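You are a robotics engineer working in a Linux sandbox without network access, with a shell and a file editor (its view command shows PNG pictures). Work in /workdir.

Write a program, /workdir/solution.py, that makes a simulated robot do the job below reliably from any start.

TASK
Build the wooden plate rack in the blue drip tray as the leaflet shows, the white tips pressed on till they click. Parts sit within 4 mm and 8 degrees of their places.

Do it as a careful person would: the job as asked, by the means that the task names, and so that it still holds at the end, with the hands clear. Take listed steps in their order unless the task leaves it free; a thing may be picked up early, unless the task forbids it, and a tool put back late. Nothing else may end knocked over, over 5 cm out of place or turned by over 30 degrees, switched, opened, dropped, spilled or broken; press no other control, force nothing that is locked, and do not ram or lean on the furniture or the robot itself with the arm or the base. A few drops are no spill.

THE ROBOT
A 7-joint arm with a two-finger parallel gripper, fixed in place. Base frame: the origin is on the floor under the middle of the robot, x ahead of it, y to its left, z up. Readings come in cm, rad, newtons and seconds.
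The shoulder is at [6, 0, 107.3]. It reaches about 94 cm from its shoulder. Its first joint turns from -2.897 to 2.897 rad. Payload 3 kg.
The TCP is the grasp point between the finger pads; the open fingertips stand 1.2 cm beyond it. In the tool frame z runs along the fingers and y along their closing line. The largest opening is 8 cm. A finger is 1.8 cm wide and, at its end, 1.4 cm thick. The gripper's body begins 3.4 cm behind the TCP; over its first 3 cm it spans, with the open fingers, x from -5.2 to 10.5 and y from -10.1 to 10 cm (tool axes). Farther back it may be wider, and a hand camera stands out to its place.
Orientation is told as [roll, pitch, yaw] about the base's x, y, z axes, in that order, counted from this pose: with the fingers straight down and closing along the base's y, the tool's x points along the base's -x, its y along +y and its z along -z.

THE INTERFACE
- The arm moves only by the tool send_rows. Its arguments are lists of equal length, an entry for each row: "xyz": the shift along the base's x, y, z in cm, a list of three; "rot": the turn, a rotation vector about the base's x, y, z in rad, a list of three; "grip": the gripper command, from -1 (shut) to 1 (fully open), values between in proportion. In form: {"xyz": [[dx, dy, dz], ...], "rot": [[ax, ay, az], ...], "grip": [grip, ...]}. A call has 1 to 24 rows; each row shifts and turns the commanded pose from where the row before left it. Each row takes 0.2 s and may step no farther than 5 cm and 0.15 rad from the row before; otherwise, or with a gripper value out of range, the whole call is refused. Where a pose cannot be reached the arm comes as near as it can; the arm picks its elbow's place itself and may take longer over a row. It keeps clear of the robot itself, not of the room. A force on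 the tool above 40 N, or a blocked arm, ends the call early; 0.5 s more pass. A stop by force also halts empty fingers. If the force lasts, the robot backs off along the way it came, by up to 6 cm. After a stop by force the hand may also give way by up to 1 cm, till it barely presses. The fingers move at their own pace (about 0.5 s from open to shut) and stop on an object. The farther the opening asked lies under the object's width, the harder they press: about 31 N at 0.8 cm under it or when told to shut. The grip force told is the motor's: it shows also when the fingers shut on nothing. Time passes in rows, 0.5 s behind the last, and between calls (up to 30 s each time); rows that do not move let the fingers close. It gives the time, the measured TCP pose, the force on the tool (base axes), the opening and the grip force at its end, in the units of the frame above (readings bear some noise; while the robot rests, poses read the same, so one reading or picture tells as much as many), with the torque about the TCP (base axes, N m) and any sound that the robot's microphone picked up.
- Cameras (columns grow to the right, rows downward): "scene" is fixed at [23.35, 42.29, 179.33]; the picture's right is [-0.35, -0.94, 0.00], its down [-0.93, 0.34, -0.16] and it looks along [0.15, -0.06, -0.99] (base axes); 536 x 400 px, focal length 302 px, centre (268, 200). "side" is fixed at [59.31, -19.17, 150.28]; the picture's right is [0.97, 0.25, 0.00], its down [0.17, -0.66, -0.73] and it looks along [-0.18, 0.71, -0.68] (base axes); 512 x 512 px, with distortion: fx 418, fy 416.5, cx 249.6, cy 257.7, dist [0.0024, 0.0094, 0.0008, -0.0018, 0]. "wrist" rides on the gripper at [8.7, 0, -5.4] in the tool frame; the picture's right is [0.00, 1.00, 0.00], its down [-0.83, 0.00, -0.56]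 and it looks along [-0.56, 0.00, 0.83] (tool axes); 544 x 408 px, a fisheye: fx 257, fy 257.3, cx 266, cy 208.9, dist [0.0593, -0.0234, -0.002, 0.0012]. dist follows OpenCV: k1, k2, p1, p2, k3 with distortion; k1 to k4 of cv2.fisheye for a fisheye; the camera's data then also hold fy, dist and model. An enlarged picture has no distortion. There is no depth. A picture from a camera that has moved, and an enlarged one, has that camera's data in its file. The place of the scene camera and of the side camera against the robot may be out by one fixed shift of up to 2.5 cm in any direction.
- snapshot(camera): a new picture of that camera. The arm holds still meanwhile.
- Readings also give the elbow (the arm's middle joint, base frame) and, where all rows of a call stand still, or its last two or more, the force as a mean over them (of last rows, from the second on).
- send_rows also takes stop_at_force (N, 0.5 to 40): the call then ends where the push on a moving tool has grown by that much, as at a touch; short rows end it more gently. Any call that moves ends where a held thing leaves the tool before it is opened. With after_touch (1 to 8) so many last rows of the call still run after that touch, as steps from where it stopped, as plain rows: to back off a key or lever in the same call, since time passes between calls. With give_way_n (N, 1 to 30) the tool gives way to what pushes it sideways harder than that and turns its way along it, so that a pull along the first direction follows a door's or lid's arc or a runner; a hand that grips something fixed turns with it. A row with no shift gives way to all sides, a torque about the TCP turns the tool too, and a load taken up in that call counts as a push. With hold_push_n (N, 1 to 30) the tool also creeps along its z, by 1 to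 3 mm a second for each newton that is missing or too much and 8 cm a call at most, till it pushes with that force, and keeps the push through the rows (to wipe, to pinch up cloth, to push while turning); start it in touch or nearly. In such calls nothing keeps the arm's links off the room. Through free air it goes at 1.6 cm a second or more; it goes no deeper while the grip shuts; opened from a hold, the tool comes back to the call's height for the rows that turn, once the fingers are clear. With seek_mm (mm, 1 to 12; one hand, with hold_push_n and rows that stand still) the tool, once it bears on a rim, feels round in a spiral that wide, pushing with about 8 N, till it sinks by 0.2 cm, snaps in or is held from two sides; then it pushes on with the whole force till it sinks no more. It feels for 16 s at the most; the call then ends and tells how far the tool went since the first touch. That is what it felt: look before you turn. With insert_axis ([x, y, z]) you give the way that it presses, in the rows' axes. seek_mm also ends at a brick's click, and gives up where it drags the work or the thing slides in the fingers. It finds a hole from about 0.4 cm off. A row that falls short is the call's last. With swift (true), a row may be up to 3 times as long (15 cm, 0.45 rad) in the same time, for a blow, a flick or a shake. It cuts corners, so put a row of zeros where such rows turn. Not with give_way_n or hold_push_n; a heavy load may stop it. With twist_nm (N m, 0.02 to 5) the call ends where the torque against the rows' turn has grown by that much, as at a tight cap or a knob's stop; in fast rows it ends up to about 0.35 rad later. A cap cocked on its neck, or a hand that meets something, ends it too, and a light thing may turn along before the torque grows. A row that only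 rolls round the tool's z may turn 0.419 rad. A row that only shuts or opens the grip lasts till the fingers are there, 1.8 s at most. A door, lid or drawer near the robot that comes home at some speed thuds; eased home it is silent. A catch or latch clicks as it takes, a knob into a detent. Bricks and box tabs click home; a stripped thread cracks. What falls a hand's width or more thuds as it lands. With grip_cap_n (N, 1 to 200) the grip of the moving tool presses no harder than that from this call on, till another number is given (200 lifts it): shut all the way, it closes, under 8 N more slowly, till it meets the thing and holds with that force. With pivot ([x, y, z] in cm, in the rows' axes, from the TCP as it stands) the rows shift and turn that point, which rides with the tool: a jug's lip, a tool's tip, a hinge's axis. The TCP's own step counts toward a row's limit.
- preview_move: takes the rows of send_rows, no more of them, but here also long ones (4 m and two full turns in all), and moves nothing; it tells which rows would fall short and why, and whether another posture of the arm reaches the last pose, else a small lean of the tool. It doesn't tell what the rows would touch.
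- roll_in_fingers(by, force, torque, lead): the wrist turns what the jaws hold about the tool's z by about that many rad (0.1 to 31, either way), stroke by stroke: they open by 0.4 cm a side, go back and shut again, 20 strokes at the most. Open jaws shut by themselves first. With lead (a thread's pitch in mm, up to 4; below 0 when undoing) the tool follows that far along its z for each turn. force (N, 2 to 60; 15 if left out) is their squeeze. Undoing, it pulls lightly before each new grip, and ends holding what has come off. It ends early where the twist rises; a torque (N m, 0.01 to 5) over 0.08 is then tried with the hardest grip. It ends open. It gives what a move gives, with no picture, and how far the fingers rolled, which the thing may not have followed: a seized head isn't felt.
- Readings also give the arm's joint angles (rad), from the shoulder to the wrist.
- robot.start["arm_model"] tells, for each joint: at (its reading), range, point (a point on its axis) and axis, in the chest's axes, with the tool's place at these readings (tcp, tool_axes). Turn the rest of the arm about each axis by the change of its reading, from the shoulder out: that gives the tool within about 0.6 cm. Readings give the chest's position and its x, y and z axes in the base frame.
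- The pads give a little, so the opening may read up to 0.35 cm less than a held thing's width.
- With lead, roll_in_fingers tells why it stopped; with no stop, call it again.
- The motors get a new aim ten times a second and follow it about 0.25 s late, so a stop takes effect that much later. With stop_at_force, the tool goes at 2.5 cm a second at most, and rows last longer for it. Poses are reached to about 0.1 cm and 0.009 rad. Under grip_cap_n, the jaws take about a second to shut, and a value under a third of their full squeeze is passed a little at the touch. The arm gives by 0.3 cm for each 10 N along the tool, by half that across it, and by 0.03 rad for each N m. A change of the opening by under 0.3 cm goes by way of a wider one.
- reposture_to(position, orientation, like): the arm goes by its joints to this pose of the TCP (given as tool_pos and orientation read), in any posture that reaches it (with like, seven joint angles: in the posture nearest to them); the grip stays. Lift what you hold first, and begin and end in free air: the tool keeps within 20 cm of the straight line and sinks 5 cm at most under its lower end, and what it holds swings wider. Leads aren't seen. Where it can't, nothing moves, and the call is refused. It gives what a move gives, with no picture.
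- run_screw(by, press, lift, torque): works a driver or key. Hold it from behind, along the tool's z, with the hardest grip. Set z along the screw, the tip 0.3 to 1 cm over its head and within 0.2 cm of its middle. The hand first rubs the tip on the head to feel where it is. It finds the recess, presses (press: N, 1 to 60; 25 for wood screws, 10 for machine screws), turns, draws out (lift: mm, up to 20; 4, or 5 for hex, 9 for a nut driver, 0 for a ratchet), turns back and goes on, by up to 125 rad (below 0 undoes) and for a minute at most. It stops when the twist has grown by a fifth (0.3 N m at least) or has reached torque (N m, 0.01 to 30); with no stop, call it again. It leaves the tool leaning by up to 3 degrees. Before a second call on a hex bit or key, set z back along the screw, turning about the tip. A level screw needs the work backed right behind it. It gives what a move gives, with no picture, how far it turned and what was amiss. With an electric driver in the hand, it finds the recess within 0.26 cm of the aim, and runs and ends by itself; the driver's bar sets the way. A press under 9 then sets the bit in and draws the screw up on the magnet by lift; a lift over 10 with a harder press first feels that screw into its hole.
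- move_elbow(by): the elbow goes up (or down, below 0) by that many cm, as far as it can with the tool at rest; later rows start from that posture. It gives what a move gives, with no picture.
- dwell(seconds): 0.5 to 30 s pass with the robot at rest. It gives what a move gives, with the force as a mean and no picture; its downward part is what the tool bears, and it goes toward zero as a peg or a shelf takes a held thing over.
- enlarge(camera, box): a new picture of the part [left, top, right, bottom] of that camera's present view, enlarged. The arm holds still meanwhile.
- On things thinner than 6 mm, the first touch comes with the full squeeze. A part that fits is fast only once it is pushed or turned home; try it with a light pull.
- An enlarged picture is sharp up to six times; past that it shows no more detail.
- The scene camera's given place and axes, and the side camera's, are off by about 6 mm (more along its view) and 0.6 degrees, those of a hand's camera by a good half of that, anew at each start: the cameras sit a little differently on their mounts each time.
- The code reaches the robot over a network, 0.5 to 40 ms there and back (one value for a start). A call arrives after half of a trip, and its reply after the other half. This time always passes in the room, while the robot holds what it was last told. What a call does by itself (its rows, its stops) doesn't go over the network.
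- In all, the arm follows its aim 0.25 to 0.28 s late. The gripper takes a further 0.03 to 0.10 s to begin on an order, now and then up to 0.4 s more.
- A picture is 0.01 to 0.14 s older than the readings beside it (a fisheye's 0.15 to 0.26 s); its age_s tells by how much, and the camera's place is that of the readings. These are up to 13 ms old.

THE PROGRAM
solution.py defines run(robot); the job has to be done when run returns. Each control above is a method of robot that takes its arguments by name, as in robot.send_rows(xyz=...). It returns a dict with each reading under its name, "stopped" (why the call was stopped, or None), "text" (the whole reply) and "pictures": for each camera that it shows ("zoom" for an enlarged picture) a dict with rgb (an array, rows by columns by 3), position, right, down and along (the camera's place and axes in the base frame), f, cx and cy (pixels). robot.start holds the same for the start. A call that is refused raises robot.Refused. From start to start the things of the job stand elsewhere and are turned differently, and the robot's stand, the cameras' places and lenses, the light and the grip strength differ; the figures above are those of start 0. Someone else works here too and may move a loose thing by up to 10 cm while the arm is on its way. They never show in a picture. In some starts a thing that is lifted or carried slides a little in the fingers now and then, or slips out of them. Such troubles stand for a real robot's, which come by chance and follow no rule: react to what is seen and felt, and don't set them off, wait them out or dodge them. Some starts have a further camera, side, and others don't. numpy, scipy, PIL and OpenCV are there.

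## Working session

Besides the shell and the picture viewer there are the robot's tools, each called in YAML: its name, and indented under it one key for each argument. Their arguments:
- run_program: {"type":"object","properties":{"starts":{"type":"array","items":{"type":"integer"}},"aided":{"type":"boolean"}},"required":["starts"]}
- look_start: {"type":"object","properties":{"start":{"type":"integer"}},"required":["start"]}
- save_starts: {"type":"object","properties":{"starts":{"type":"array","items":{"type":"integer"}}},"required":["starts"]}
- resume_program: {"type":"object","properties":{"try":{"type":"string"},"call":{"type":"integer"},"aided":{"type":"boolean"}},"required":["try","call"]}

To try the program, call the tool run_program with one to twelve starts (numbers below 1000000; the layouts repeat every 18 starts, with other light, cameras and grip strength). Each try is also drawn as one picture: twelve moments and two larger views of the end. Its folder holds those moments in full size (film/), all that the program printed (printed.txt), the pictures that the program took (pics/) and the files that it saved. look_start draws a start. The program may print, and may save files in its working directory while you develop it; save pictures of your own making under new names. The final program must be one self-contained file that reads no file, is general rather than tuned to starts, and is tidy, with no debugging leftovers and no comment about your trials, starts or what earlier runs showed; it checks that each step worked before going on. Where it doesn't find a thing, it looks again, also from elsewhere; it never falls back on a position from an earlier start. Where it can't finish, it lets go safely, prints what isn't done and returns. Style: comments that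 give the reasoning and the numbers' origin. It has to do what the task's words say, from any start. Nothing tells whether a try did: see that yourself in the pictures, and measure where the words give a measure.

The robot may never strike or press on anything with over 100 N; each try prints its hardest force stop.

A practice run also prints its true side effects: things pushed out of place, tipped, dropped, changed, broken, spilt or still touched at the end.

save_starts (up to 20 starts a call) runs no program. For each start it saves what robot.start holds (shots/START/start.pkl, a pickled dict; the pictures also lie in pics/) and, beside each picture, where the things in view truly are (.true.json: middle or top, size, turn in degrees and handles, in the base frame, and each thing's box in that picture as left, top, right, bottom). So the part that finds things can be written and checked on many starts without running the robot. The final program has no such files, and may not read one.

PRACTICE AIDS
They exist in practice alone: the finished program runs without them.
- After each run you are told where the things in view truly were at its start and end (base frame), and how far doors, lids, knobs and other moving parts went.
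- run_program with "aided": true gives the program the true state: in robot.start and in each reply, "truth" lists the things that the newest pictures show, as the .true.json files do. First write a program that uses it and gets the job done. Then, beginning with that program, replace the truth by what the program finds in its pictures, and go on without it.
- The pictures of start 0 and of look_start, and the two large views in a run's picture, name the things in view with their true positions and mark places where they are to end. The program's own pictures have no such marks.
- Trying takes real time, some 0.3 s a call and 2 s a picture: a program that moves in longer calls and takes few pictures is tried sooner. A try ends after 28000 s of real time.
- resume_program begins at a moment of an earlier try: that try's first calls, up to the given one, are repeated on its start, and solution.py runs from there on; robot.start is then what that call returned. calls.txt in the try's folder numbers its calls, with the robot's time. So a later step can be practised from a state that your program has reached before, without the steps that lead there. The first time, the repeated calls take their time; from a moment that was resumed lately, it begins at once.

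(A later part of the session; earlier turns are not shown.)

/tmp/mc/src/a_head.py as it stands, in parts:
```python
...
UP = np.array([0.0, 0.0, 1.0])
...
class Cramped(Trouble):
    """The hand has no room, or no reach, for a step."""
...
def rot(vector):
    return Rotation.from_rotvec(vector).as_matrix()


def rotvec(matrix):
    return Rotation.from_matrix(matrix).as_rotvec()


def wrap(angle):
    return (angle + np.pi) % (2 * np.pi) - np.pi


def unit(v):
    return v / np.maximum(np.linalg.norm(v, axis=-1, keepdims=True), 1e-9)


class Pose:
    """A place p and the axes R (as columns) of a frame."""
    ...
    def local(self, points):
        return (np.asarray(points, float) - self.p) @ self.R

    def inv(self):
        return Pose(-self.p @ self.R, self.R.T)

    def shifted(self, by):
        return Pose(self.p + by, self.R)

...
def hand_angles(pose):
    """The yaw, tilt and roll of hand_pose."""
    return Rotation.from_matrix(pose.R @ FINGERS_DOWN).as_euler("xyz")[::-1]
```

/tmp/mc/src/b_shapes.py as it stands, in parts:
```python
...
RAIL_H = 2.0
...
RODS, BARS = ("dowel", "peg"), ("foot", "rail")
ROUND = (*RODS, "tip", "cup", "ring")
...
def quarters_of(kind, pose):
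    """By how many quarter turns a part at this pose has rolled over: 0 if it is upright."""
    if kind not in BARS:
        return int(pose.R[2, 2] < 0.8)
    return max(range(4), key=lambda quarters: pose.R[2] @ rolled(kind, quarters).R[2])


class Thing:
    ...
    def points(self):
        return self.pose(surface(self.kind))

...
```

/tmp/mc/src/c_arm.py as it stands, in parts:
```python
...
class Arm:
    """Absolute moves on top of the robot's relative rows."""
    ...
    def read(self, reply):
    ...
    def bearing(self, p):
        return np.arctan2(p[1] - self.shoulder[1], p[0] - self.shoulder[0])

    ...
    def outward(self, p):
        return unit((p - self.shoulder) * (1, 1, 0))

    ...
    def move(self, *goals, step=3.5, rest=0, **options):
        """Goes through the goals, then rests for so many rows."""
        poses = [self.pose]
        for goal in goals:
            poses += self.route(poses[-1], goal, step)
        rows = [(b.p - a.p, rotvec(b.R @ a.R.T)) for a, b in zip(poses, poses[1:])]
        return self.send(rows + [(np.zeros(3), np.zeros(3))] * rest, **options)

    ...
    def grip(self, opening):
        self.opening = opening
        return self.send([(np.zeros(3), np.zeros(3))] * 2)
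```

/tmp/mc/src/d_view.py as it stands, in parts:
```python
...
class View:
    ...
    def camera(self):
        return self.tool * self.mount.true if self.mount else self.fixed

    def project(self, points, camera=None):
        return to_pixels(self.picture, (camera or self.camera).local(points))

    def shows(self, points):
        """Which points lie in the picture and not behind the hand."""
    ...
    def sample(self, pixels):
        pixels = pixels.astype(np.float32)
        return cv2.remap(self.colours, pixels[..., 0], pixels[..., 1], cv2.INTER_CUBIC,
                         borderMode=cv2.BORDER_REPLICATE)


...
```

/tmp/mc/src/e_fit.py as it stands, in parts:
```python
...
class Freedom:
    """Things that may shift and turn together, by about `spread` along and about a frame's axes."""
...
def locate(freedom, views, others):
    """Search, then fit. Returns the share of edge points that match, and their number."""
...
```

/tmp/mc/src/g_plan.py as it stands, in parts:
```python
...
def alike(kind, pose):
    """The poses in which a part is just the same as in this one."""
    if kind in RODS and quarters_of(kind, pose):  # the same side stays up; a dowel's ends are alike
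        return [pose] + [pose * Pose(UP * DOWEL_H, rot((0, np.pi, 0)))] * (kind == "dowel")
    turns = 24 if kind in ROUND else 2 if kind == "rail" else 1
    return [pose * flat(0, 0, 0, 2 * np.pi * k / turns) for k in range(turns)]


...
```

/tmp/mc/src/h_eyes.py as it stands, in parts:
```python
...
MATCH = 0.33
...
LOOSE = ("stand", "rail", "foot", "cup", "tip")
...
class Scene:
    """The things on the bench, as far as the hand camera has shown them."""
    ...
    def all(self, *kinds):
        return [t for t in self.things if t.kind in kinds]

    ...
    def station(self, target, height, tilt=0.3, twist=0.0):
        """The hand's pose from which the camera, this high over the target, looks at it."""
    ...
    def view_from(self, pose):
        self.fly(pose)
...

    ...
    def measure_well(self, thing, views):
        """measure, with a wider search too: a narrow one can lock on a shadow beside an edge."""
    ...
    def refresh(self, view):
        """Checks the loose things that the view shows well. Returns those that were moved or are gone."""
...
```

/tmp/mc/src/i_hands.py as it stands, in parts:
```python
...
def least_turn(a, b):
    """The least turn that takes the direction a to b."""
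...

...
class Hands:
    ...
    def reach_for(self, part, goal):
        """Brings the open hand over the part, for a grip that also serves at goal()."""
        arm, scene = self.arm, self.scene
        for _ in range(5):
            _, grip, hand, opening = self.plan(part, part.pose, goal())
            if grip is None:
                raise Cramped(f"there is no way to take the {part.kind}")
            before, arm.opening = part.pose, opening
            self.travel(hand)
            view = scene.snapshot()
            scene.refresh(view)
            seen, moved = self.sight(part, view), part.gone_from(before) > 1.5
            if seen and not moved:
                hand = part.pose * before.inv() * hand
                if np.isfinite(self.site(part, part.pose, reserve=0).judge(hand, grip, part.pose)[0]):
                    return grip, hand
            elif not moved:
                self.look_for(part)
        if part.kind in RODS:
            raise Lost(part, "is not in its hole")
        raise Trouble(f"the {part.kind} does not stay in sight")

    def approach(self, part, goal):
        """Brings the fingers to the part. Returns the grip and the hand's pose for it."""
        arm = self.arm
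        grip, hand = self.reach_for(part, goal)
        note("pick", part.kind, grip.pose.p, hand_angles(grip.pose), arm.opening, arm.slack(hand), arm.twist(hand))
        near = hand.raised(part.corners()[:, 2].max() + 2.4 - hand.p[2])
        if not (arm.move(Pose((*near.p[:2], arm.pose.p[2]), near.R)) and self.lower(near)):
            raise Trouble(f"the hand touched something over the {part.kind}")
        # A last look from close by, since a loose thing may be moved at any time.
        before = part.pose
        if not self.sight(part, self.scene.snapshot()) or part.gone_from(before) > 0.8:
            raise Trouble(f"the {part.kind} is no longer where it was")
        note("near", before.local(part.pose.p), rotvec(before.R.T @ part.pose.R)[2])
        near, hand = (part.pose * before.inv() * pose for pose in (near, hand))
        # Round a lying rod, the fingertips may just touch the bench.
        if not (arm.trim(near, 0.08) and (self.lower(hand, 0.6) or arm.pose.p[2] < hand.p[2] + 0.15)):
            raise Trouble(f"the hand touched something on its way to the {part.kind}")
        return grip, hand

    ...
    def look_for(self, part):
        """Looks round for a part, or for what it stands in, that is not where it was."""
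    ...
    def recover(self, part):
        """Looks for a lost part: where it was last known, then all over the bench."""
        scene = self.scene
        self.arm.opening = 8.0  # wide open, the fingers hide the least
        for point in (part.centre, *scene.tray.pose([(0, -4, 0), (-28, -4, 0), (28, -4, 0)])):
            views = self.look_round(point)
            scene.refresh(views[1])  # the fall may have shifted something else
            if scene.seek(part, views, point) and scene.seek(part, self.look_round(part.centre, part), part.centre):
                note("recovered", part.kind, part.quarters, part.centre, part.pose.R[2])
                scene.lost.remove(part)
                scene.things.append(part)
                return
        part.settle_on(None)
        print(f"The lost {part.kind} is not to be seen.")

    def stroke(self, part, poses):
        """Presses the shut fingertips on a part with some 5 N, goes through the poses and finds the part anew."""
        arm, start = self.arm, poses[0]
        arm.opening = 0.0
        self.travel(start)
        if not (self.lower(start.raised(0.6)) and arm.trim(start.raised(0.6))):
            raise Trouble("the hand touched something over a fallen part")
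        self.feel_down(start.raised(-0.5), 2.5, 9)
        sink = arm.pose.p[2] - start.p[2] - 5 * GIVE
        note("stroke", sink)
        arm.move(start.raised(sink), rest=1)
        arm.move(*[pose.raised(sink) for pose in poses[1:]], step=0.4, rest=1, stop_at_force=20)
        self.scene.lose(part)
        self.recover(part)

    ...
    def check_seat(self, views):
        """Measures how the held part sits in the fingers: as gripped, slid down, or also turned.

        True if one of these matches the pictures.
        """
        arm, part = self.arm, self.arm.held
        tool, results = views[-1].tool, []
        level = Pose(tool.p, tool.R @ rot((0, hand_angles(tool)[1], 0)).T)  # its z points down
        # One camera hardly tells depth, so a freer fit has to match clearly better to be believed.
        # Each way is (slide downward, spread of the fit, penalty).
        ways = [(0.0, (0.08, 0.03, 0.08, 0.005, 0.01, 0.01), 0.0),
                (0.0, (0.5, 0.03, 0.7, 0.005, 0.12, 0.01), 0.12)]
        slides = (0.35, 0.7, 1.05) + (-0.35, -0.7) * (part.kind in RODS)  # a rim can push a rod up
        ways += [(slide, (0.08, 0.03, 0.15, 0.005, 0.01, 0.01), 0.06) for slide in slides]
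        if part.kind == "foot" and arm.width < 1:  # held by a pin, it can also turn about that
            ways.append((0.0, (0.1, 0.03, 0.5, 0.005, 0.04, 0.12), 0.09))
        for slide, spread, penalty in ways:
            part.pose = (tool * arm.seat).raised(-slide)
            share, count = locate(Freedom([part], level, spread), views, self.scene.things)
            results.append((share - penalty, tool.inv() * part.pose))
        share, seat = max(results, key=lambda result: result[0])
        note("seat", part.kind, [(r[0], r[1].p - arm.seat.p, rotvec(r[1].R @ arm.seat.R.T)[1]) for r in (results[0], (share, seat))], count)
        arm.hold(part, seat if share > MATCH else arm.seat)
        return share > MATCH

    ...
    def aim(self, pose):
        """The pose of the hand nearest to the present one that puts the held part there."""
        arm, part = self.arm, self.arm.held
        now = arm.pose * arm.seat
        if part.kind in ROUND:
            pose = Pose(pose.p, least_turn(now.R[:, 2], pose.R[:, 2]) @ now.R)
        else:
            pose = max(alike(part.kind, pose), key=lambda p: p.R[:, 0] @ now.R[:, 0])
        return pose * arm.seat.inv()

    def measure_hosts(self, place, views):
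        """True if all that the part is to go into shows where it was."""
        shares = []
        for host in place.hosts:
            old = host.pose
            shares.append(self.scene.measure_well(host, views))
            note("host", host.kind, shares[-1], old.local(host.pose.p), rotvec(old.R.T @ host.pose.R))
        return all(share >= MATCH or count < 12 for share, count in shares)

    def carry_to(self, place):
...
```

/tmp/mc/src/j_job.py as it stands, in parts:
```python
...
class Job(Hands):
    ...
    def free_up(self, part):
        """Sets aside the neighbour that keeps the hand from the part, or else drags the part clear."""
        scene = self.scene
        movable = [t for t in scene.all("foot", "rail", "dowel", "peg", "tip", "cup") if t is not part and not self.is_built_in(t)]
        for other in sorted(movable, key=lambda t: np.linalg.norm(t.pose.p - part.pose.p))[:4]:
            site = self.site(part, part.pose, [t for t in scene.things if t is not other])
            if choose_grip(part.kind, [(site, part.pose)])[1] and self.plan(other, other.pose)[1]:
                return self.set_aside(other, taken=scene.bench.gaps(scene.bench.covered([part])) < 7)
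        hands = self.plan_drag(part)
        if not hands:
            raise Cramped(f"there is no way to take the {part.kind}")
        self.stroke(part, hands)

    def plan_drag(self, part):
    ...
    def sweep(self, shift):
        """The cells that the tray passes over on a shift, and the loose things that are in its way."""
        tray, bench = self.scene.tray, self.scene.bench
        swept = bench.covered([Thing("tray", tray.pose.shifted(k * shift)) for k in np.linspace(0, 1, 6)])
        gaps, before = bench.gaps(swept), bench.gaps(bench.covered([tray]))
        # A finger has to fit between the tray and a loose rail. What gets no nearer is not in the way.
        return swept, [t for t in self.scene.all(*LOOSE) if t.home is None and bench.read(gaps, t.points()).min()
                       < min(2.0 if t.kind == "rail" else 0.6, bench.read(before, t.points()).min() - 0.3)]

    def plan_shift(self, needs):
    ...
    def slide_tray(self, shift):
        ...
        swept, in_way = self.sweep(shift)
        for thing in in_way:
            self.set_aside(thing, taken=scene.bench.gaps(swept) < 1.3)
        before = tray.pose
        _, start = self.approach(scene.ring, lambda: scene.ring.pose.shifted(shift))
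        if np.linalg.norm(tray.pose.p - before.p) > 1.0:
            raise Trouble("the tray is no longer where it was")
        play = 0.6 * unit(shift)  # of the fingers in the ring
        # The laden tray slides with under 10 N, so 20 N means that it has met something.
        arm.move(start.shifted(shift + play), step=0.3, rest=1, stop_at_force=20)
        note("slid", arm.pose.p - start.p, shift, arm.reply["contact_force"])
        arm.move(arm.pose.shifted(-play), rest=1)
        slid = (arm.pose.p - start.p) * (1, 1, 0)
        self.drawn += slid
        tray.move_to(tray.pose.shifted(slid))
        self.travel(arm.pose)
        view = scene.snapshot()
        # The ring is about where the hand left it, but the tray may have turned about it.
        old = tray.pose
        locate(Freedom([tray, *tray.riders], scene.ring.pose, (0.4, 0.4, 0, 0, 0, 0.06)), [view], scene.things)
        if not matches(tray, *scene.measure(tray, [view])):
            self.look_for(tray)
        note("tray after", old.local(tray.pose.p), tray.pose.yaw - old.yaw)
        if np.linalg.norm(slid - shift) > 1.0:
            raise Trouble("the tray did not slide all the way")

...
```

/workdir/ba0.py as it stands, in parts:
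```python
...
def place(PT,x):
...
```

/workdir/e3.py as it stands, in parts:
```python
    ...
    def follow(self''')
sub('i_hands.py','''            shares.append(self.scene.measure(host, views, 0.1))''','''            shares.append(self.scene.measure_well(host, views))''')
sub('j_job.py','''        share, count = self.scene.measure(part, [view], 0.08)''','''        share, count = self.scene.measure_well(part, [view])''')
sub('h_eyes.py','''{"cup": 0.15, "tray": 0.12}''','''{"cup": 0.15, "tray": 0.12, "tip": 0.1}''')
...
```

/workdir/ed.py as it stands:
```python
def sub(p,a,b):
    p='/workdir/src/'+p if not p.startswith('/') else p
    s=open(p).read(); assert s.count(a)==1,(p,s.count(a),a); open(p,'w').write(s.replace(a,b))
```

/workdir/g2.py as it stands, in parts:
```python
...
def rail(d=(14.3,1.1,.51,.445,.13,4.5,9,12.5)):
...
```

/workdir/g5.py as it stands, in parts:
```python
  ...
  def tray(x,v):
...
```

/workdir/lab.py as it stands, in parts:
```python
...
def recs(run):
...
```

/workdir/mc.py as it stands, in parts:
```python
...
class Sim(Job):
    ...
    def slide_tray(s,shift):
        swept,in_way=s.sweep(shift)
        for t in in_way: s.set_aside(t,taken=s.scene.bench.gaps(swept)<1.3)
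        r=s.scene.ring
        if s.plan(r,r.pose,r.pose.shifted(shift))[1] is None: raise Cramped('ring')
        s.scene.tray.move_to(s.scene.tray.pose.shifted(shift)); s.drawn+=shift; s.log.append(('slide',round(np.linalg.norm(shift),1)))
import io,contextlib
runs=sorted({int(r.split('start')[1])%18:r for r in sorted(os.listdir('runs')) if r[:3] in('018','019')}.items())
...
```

View /workdir/m.png

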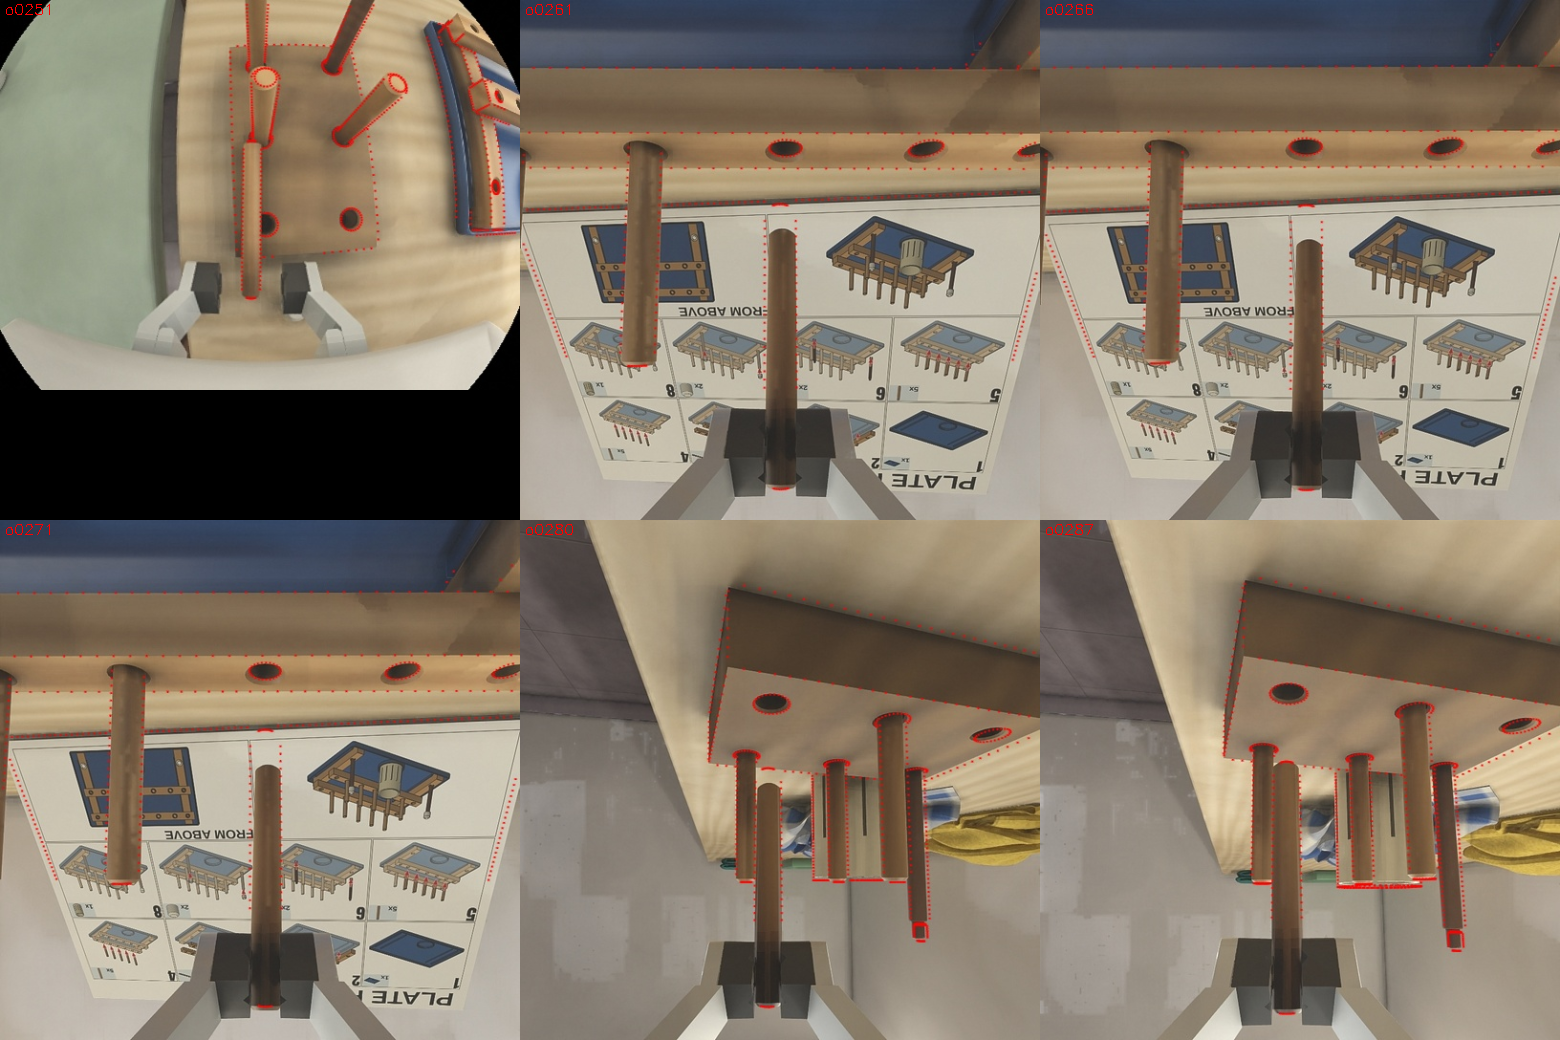

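```bash
cd /workdir && cat > e_.py <<'EOF'
from ed import sub
# aim
sub('i_hands.py','''        if part.kind in ROUND:
            pose = Pose(pose.p, least_turn(now.R[:, 2], pose.R[:, 2]) @ now.R)
        else:
            pose = max(alike(part.kind, pose), key=lambda p: p.R[:, 0] @ now.R[:, 0])
''','''        if part.kind in ROUND and not quarters_of(part.kind, pose):
            pose = Pose(pose.p, least_turn(now.R[:, 2], pose.R[:, 2]) @ now.R)
        else:
            pose = max(alike(part.kind, pose), key=lambda p: (p.R * now.R).sum())
''')
# seat
sub('i_hands.py','''        for slide, spread, penalty in ways:
''','''        if part.kind in RODS and abs(arm.seat.R[2, 2]) < 0.7:  # held across the pads' corners, it swings easily
            level.p = (tool * arm.seat)(UP * arm.seat.inv().p[2])
            ways.append((0.0, (0.05, 0.03, 0.05, 0.005, 0.14, 0.01), 0.03))
        for slide, spread, penalty in ways:
''')
# sweep
sub('j_job.py','''        # A finger has to fit between the tray and a loose rail. What gets no nearer is not in the way.
        return swept, [t for t in self.scene.all(*LOOSE) if t.home is None and bench.read(gaps, t.points()).min()
                       < min(2.0 if t.kind == "rail" else 0.6, bench.read(before, t.points()).min() - 0.3)]
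''','''
        def in_way(thing):
            now, then = (bench.read(grid, thing.points()) for grid in (before, gaps))
            # A finger has to fit between the tray and a loose rail. What gets no nearer is not in the way.
            wanted = min(2.0 if thing.kind == "rail" else 0.6, now.min() - 0.3)
            return then.min() < wanted or (now[then == 0] > 0.4).any()

        return swept, [t for t in self.scene.all(*LOOSE) if t.home is None and in_way(t)]
''')
sub('j_job.py','''        # The laden tray slides with under 10 N, so 20 N means that it has met something.
        arm.move(start.shifted(shift + play), step=0.3, rest=1, stop_at_force=20)
''','''        # The pull bends the hand up or down by some 0.3 cm, so its height is set anew at each 1.2 cm.
        for share in np.linspace(0, 1, int(np.linalg.norm(shift) / 1.2) + 3)[1:]:
            went = arm.move(start.shifted(share * (shift + play)), step=0.3, stop_at_force=20)
            note("  slide", arm.pose.p - start.p, arm.reply["contact_force"])
            # The laden tray slides with under 10 N, so 20 N means that it has met something.
            if not went or np.linalg.norm(arm.reply["contact_force"]) > 20:
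                break
''')
sub('j_job.py','''        note("tray after",''','''        scene.refresh(view)
        note("tray after",''')
sub('j_job.py','''        if not hands:
            raise Cramped(f"there is no way to take the {part.kind}")
''','''        if not hands:
            self.look_for(part)  # the next try is to start from a fresh look
            raise Cramped(f"there is no way to take the {part.kind}")
''')
# flank
sub('i_hands.py','''                note("recovered", part.kind,''','''                if part.kind == "rail" and part.quarters % 2:
                    self.tell_flanks(part)
                note("recovered", part.kind,''')
sub('i_hands.py','''    def stroke(self, part, poses):
''','''    def tell_flanks(self, rail):
        """Finds out which way the holes of a rail on its side face. They show only from low down."""
        scene, middle = self.scene, rail.centre
        ways = rail.pose, Pose(middle, rot(UP * np.pi)) * Pose(-middle) * rail.pose
        near, far = sorted(ways, key=lambda pose: pose.R[:, 2] @ self.arm.outward(middle))
        view = scene.view_from(scene.station(middle, 26, 0.0, wrap(self.arm.bearing(middle - 1e4 * near.R[:, 2]) - self.arm.bearing(middle))))
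        shades = view.sample(view.project(near([(x, 0, RAIL_H) for x in np.linspace(-9, 9, 9)]))[None])[0, :, 0]
        note("flank", shades[1::2].mean() - shades[::2].mean())
        rail.pose = near if shades[1::2].mean() - shades[::2].mean() > 0.1 else far

    def stroke(self, part, poses):
''')
EOF
python3 e_.py
python3 - <<'EOF'
s=open('/workdir/src/i_hands.py').read()
s=s.replace('''        view = scene.view_from(scene.station(middle, 26, 0.0, wrap(self.arm.bearing(middle - 1e4 * near.R[:, 2]) - self.arm.bearing(middle))))
''','''        twist = wrap(np.arctan2(*-near.R[1::-1, 2]) - self.arm.bearing(middle))
        view = scene.view_from(scene.station(middle, 26, 0.0, twist))
''')
open('/workdir/src/i_hands.py','w').write(s)
s=open('/workdir/mc.py').read()
s=s.replace("        r=s.scene.ring\n","""        r=s.scene.ring
        for t in s.scene.all(*LOOSE):
            if t.home is None and any((np.abs(s.scene.tray.pose.shifted(k*shift).local(t.points())[:,:2])<(15.3,10.3)).all(1).any() for k in np.linspace(0,1,8)): s.log.append('HIT')
""")
open('/workdir/mc.py','w').write(s)
EOF
cat > t25.py <<'EOF'
from lab import *
import lab
def note(*a): print('   ',*a)
lab.note=note
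# darkness of the holes on a flank, against the elevation of the view
R=recs('025_start80')
for n in (203,210,212,214,275,277,319,321,361,363):
    if n not in R: continue
    V=R[n][0]; m=min(k for k in R if k>=n and any(t.kind=='rail' and t.quarters for t in R[k][1])); rail=[t for t in R[m][1] if t.kind=='rail' and t.quarters][0]
    middle=rail.centre
    for p in (rail.pose, Pose(middle, rot(UP * np.pi)) * Pose(-middle) * rail.pose):
        sh=V.sample(V.project(p([(x, 0, RAIL_H) for x in np.linspace(-9, 9, 9)]))[None])[0,:,0]
        e=np.degrees(np.arcsin(unit(p.local(V.camera.p))[2]))
        if e>0: print(n,m,rail.quarters,round(e),round(sh[1::2].mean()-sh[::2].mean(),3))
# upright rails seen at a flat angle, for comparison
R=recs('025_start82')
for n in (258,261):
    V,K,h=R[n]
    for t in K:
        if t.kind=='rail':
            P=t.pose([(x, 0, RAIL_H) for x in np.linspace(-9, 9, 9)]); print(n,round(np.degrees(np.arcsin(unit(t.pose.local(V.camera.p))[2]))),V.sample(V.project(P)[None])[0,:,0]*V.shows(P))
class H(Hands):
    def __init__(s): pass
for n in (261,266,271,280,287):
    V,K,held=R[n]; h=H(); h.scene=Scene.__new__(Scene); h.scene.things=K; h.arm=Arm.__new__(Arm); a=h.arm; a.pose=V.tool; a.width=.86; a.held=held
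    a.seat=R[258][0].tool.inv()*R[258][2].pose; h.check_seat([V])
EOF
OMP_NUM_THREADS=1 python3 t25.py | sed 's/np.float64//g'
```

```text
203 212 3 5 -0.032
210 212 3 15 0.017
212 212 3 7 0.046
214 214 3 3 0.014
214 214 3 2 0.005
275 277 1 16 0.108
277 277 1 2 -0.011
277 277 1 1 0.003
319 321 1 16 0.136
321 321 1 2 -0.001
321 321 1 1 0.003
361 363 1 17 0.122
363 363 1 2 -0.003
363 363 1 1 -0.002
258 69 [0. 0. 0. 0. 0. 0. 0. 0. 0.]
258 53 [4.242 4.883 4.353 0.    0.    0.    0.    0.    0.   ]
261 51 [0. 0. 0. 0. 0. 0. 0. 0. 0.]
261 33 [0.    0.    0.    4.811 4.352 4.797 3.941 4.812 4.023]
    seat dowel [((0.6870779019867784), array([ 0.024, -0.033,  0.069]), (-0.0006421187051139361)), ((0.7293957065728974), array([-0.597, -0.018,  0.744]), (-0.12729045211421564))] 66.0
    seat dowel [((0.6741064988445723), array([ 0.152, -0.023, -0.   ]), (0.005005805746015282)), ((0.7020212723999465), array([-0.293, -0.014,  0.457]), (-0.06984646460240689))] 66.0
    seat dowel [((0.6906449162977791), array([-0.122, -0.015,  0.185]), (-0.007734632598299954)), ((0.7119800983847665), array([-0.341, -0.013,  0.511]), (-0.07967148651855664))] 66.0
    seat dowel [((0.6127694262191743), array([-0.169, -0.015,  0.021]), (-0.006654984110475862)), ((0.7507429807179964), array([-0.513, -0.022,  0.905]), (-0.07710143808280769))] 65.0
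    seat dowel [((0.4474325972867786), array([ 0.089, -0.031,  0.147]), (0.0005501925673383471)), ((0.7968453615264232), array([-1.518, -0.06 ,  1.565]), (-0.29534794539101983))] 65.0
```

```bash
cd /workdir && cat > e_.py <<'EOF'
from ed import sub
sub('i_hands.py','''        note("flank", shades[1::2].mean() - shades[::2].mean())
        rail.pose = near if shades[1::2].mean() - shades[::2].mean() > 0.1 else far
''','''        note("flank", shades[1::2].mean() - shades[::2].mean())
        # From here, the holes are 0.5 darker than the wood between them; its figure gives under 0.05.
        rail.pose = near if shades[1::2].mean() - shades[::2].mean() > 0.15 else far
''')
sub('i_hands.py','''        shares = []
        for host in place.hosts:
            old = host.pose
            shares.append(self.scene.measure_well(host, views))
            note("host", host.kind, shares[-1], old.local(host.pose.p), rotvec(old.R.T @ host.pose.R))
        return all(share >= MATCH or count < 12 for share, count in shares)
''','''        old = [host.pose for host in place.hosts]  #!
        shares = [self.scene.measure_well(host, views) for host in place.hosts]
        note("host", [(h.kind, s, o.local(h.pose.p), rotvec(o.R.T @ h.pose.R)) for h, s, o in zip(place.hosts, shares, old)])
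        return all(share >= MATCH or count < 12 for share, count in shares)
''')
sub('i_hands.py','''            share, count = locate(Freedom([part], level, spread), views, self.scene.things)
''','''            share, _ = locate(Freedom([part], level, spread), views, self.scene.things)
''')
sub('i_hands.py','''for r in (results[0], (share, seat))], count)''','''for r in (results[0], (share, seat))], _)''')
sub('j_job.py','''        old = tray.pose
        locate(Freedom([tray''','''        old = tray.pose  #!
        locate(Freedom([tray''')
sub('i_hands.py','''grip.pose.p, hand_angles(grip.pose), arm.opening''','''grip.pose.p, hand_angles(hand), arm.opening''')
EOF
python3 e_.py
cat > strip.py <<'EOF'
import ast,glob
src=''.join(open(f).read() for f in sorted(glob.glob('/workdir/src/*.py')))
L=src.split('\n'); kill=set()
for n in ast.walk(ast.parse(src)):
    if isinstance(n,ast.Expr) and isinstance(n.value,ast.Call) and getattr(n.value.func,'id','')=='note': kill|=set(range(n.lineno-1,n.end_lineno))
out='\n'.join(l for i,l in enumerate(L) if i not in kill and not l.endswith('#!')).rstrip('\n')+'\n'
ast.parse(out); open('/workdir/final.py','w').write(out)
print(len(out.split('\n')),'lines; long:',[(i+1,len(l)) for i,l in enumerate(out.split('\n')) if len(l)>120])
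EOF
python3 strip.py; python3 names.py final.py; python3 -m pyflakes final.py 2>&1 | head; tail -3 mc1.txt | cut -c1-200; grep -c . mc1.txt; grep "drag\|aside" mc1.txt | cut -c1-200 | sed 's/np.float64//g' | head -50
```

```text
2299 lines; long: [(821, 122), (963, 121), (1969, 121), (2010, 131), (2060, 127)]
undefined set()
unused set() set()
python3.13: No module named pyflakes
177 15 ok 19 [('moved', 'cup', [23.0, 12.0], 77)] set() 23
178 16 ok 19 [('slide', np.float64(5.0)), ('slide', np.float64(2.5)), ('moved', 'cup', [32.0, 6.0], 82)] set() 29
179 17 ok 19 [('moved', 'cup', [26.0, 4.0], 77)] set() 24
174
6 6 ok 19 [('moved', 'foot', [22.0, 1.0], 82), ('aside', 'foot'), ('slide', (2.0)), ('aside', 'rail'), ('slide', (11.0)), ('slide', (10.5))] set() 74
8 8 ok 19 [('moved', 'foot', [-19.0, -6.0], 77), ('slide', (6.0)), ('slide', (3.5)), ('aside', 'peg'), ('aside', 'cup')] set() 143
22 4 ok 19 [('moved', 'rail', [-4.0, -18.0], 59), ('aside', 'rail'), ('slide', (8.0)), ('slide', (5.5))] set() 59
23 5 ok 19 [('moved', 'rail', [-1.0, -23.0], 44), 'drag'] {'Trouble: no way rail.'} 50
24 6 ok 19 [('aside', 'foot'), ('slide', (2.0)), ('moved', 'rail', [1.0, -17.0], 63), ('aside', 'rail'), ('slide', (11.0)), ('slide', (10.5))] set() 88
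26 8 ok 19 [('slide', (6.0)), ('moved', 'rail', [1.0, -17.0], 55), ('slide', (3.5)), ('aside', 'peg'), ('aside', 'cup')] set() 76
37 1 ok 19 [('moved', 'stand', [-33.0, -5.0], 79), ('aside', 'peg')] set() 29
40 4 ok 19 [('aside', 'rail'), ('slide', (8.0)), ('moved', 'stand', [-30.0, -2.0], 74), ('slide', (5.5))] set() 50
42 6 ok 19 [('aside', 'foot'), ('slide', (2.0)), ('aside', 'rail'), ('slide', (11.0)), ('moved', 'stand', [-32.0, -9.0], 73), ('slide', (10.5))] set() 68
44 8 ok 19 [('slide', (6.0)), ('moved', 'stand', [-24.0, 0.0], 79), ('slide', (3.5)), ('aside', 'cup')] set() 53
58 4 ok 19 [('aside', 'rail'), ('slide', (8.0)), ('slide', (5.5)), ('moved', 'tip', [23.0, -17.0], 62)] set() 46
60 6 ok 19 [('aside', 'foot'), ('slide', (2.0)), ('aside', 'rail'), ('slide', (11.0)), ('slide', (10.5)), ('moved', 'tip', [-1.0, -22.0], 57)] set() 91
61 7 ok 19 [('moved', 'tip', [33.0, -5.0], 61), ('aside', 'cup')] {'Trouble: no way tip.'} 28
62 8 ok 19 [('slide', (6.0)), ('slide', (3.5)), ('aside', 'peg'), ('moved', 'tip', [-7.0, -22.0], 55), ('aside', 'cup')] set() 52
76 4 ok 19 [('aside', 'rail'), ('slide', (8.0)), ('slide', (5.5)), ('moved', 'cup', [33.0, 6.0], 87)] set() 41
78 6 ok 19 [('aside', 'foot'), ('slide', (2.0)), ('aside', 'rail'), ('slide', (11.0)), ('slide', (10.5)), ('moved', 'cup', [32.0, 6.0], 85)] set() 66
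80 8 ok 19 [('slide', (6.0)), ('slide', (3.5)), ('aside', 'peg'), ('moved', 'cup', [31.0, 4.0], 81), ('aside', 'cup')] set() 48
94 4 ok 19 [('moved', 'foot', [-23.0, -3.0], 77), ('aside', 'rail'), ('slide', (8.0)), ('slide', (5.5))] set() 43
96 6 ok 19 [('moved', 'foot', [-25.0, -4.0], 85), ('aside', 'foot'), ('slide', (2.0)), ('aside', 'rail'), ('slide', (11.0)), ('slide', (10.5))] set() 68
98 8 ok 19 [('moved', 'foot', [23.0, -7.0], 70), ('slide', (6.0)), ('slide', (3.5)), ('aside', 'peg'), ('aside', 'cup')] set() 49
112 4 ok 19 [('moved', 'rail', [12.0, -17.0], 61), ('aside', 'rail'), ('slide', (8.0)), ('slide', (5.5))] set() 42
114 6 ok 19 [('aside', 'foot'), ('slide', (2.0)), ('moved', 'rail', [4.0, -17.0], 62), ('aside', 'rail'), ('slide', (11.0)), ('slide', (10.5))] set() 71
116 8 ok 19 [('moved', 'rail', [-3.0, -14.0], 64), ('slide', (6.0)), ('slide', (3.5)), ('aside', 'peg'), ('aside', 'cup')] set() 53
130 4 ok 19 [('aside', 'rail'), ('slide', (8.0)), ('moved', 'stand', [-29.0, -0.0], 75), ('slide', (5.5))] set() 47
132 6 ok 19 [('aside', 'foot'), ('slide', (2.0)), ('aside', 'rail'), ('slide', (11.0)), ('moved', 'stand', [-26.0, -2.0], 76), ('slide', (10.5))] {'Trouble: there is no w
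134 8 ok 19 [('slide', (6.0)), ('moved', 'stand', [-28.0, -7.0], 75), ('slide', (3.5)), ('aside', 'cup')] set() 50
148 4 ok 19 [('aside', 'rail'), ('slide', (8.0)), ('slide', (5.5)), ('moved', 'tip', [-25.0, -20.0], 61)] set() 43
150 6 ok 19 [('aside', 'foot'), ('slide', (2.0)), ('aside', 'rail'), ('slide', (11.0)), ('slide', (10.5)), ('moved', 'tip', [-25.0, -7.0], 80)] set() 86
152 8 ok 19 [('slide', (6.0)), ('slide', (3.5)), ('aside', 'peg'), ('aside', 'cup'), ('moved', 'tip', [37.0, -1.0], 78)] set() 55
166 4 ok 19 [('aside', 'rail'), ('slide', (8.0)), ('slide', (5.5)), ('moved', 'cup', [34.0, 6.0], 87)] set() 42
168 6 ok 19 [('aside', 'foot'), ('slide', (2.0)), ('aside', 'rail'), ('slide', (11.0)), ('slide', (10.5)), ('moved', 'cup', [33.0, 4.0], 84)] set() 68
170 8 ok 19 [('slide', (6.0)), ('slide', (3.5)), ('aside', 'peg'), ('moved', 'cup', [37.0, 2.0], 80), ('aside', 'cup')] set() 48
```

```bash
cd /workdir && ls && wc -l src/*.py && python3 strip.py && awk 'length>120 {print FILENAME": "FNR": "$0}' src/*.py
```

```text
ba0.py
base.py
d1.py
dbg.py
drop.py
e1.py
e2.py
e3.py
e_.py
ed.py
final.py
g1.py
g2.py
g3.py
g4.py
g5.py
lab.py
m.png
m0.npy
mc.py
mc1.txt
mkres.py
mont.py
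names.py
old
ov.py
p1.py
p2.py
p3.py
pics
q.py
runs
shots
slip.py
solution.py
src
st.py
start0
strip.py
t1.py
t10.py
t11.py
t12.py
t13.py
t14.py
t15.py
t16.py
t17.py
t18.py
t19.py
t2.py
t20.py
t21.py
t22.py
t23.py
t24.py
t25.py
t3.py
t4.py
t5.py
t6.py
t7.py
t8.py
t9.py
x1.py
x2.py
   113 src/a_head.py
   270 src/b_shapes.py
   117 src/c_arm.py
   143 src/d_view.py
   189 src/e_fit.py
   159 src/f_find.py
   169 src/g_plan.py
   362 src/h_eyes.py
   407 src/i_hands.py
   401 src/j_job.py
  2330 total
2299 lines; long: [(821, 122), (963, 121), (1969, 121), (2010, 131), (2060, 127)]
src/e_fit.py: 179:     return Freedom([thing, *helpers], flat(*thing.pose(thing.middle * UP), thing.pose.yaw), (shift, shift, 0, 0, 0, turn))
src/f_find.py: 132:         self.room = cv2.distanceTransform(np.pad(free, 1).astype(np.uint8), cv2.DIST_L2, 3)[1:-1, 1:-1] * self.chart.cell
src/i_hands.py: 286:         note("seat", part.kind, [(r[0], r[1].p - arm.seat.p, rotvec(r[1].R @ arm.seat.R.T)[1]) for r in (results[0], (share, seat))], _)
src/i_hands.py: 317:         note("host", [(h.kind, s, o.local(h.pose.p), rotvec(o.R.T @ h.pose.R)) for h, s, o in zip(place.hosts, shares, old)])
src/j_job.py: 62:             costs[np.ix_(np.abs(wrap(yaws - yaws[turn])) < 0.35, np.linalg.norm(grid - grid[cell], axis=1) < 5)] = np.inf
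src/j_job.py: 104:         movable = [t for t in scene.all("foot", "rail", "dowel", "peg", "tip", "cup") if t is not part and not self.is_built_in(t)]
src/j_job.py: 155:             if way @ pose.R[:, 2] > 0.5 or bench.read(gaps, landing).min() == 0 or bench.read(bench.room, landing).min() < 0.6:
```

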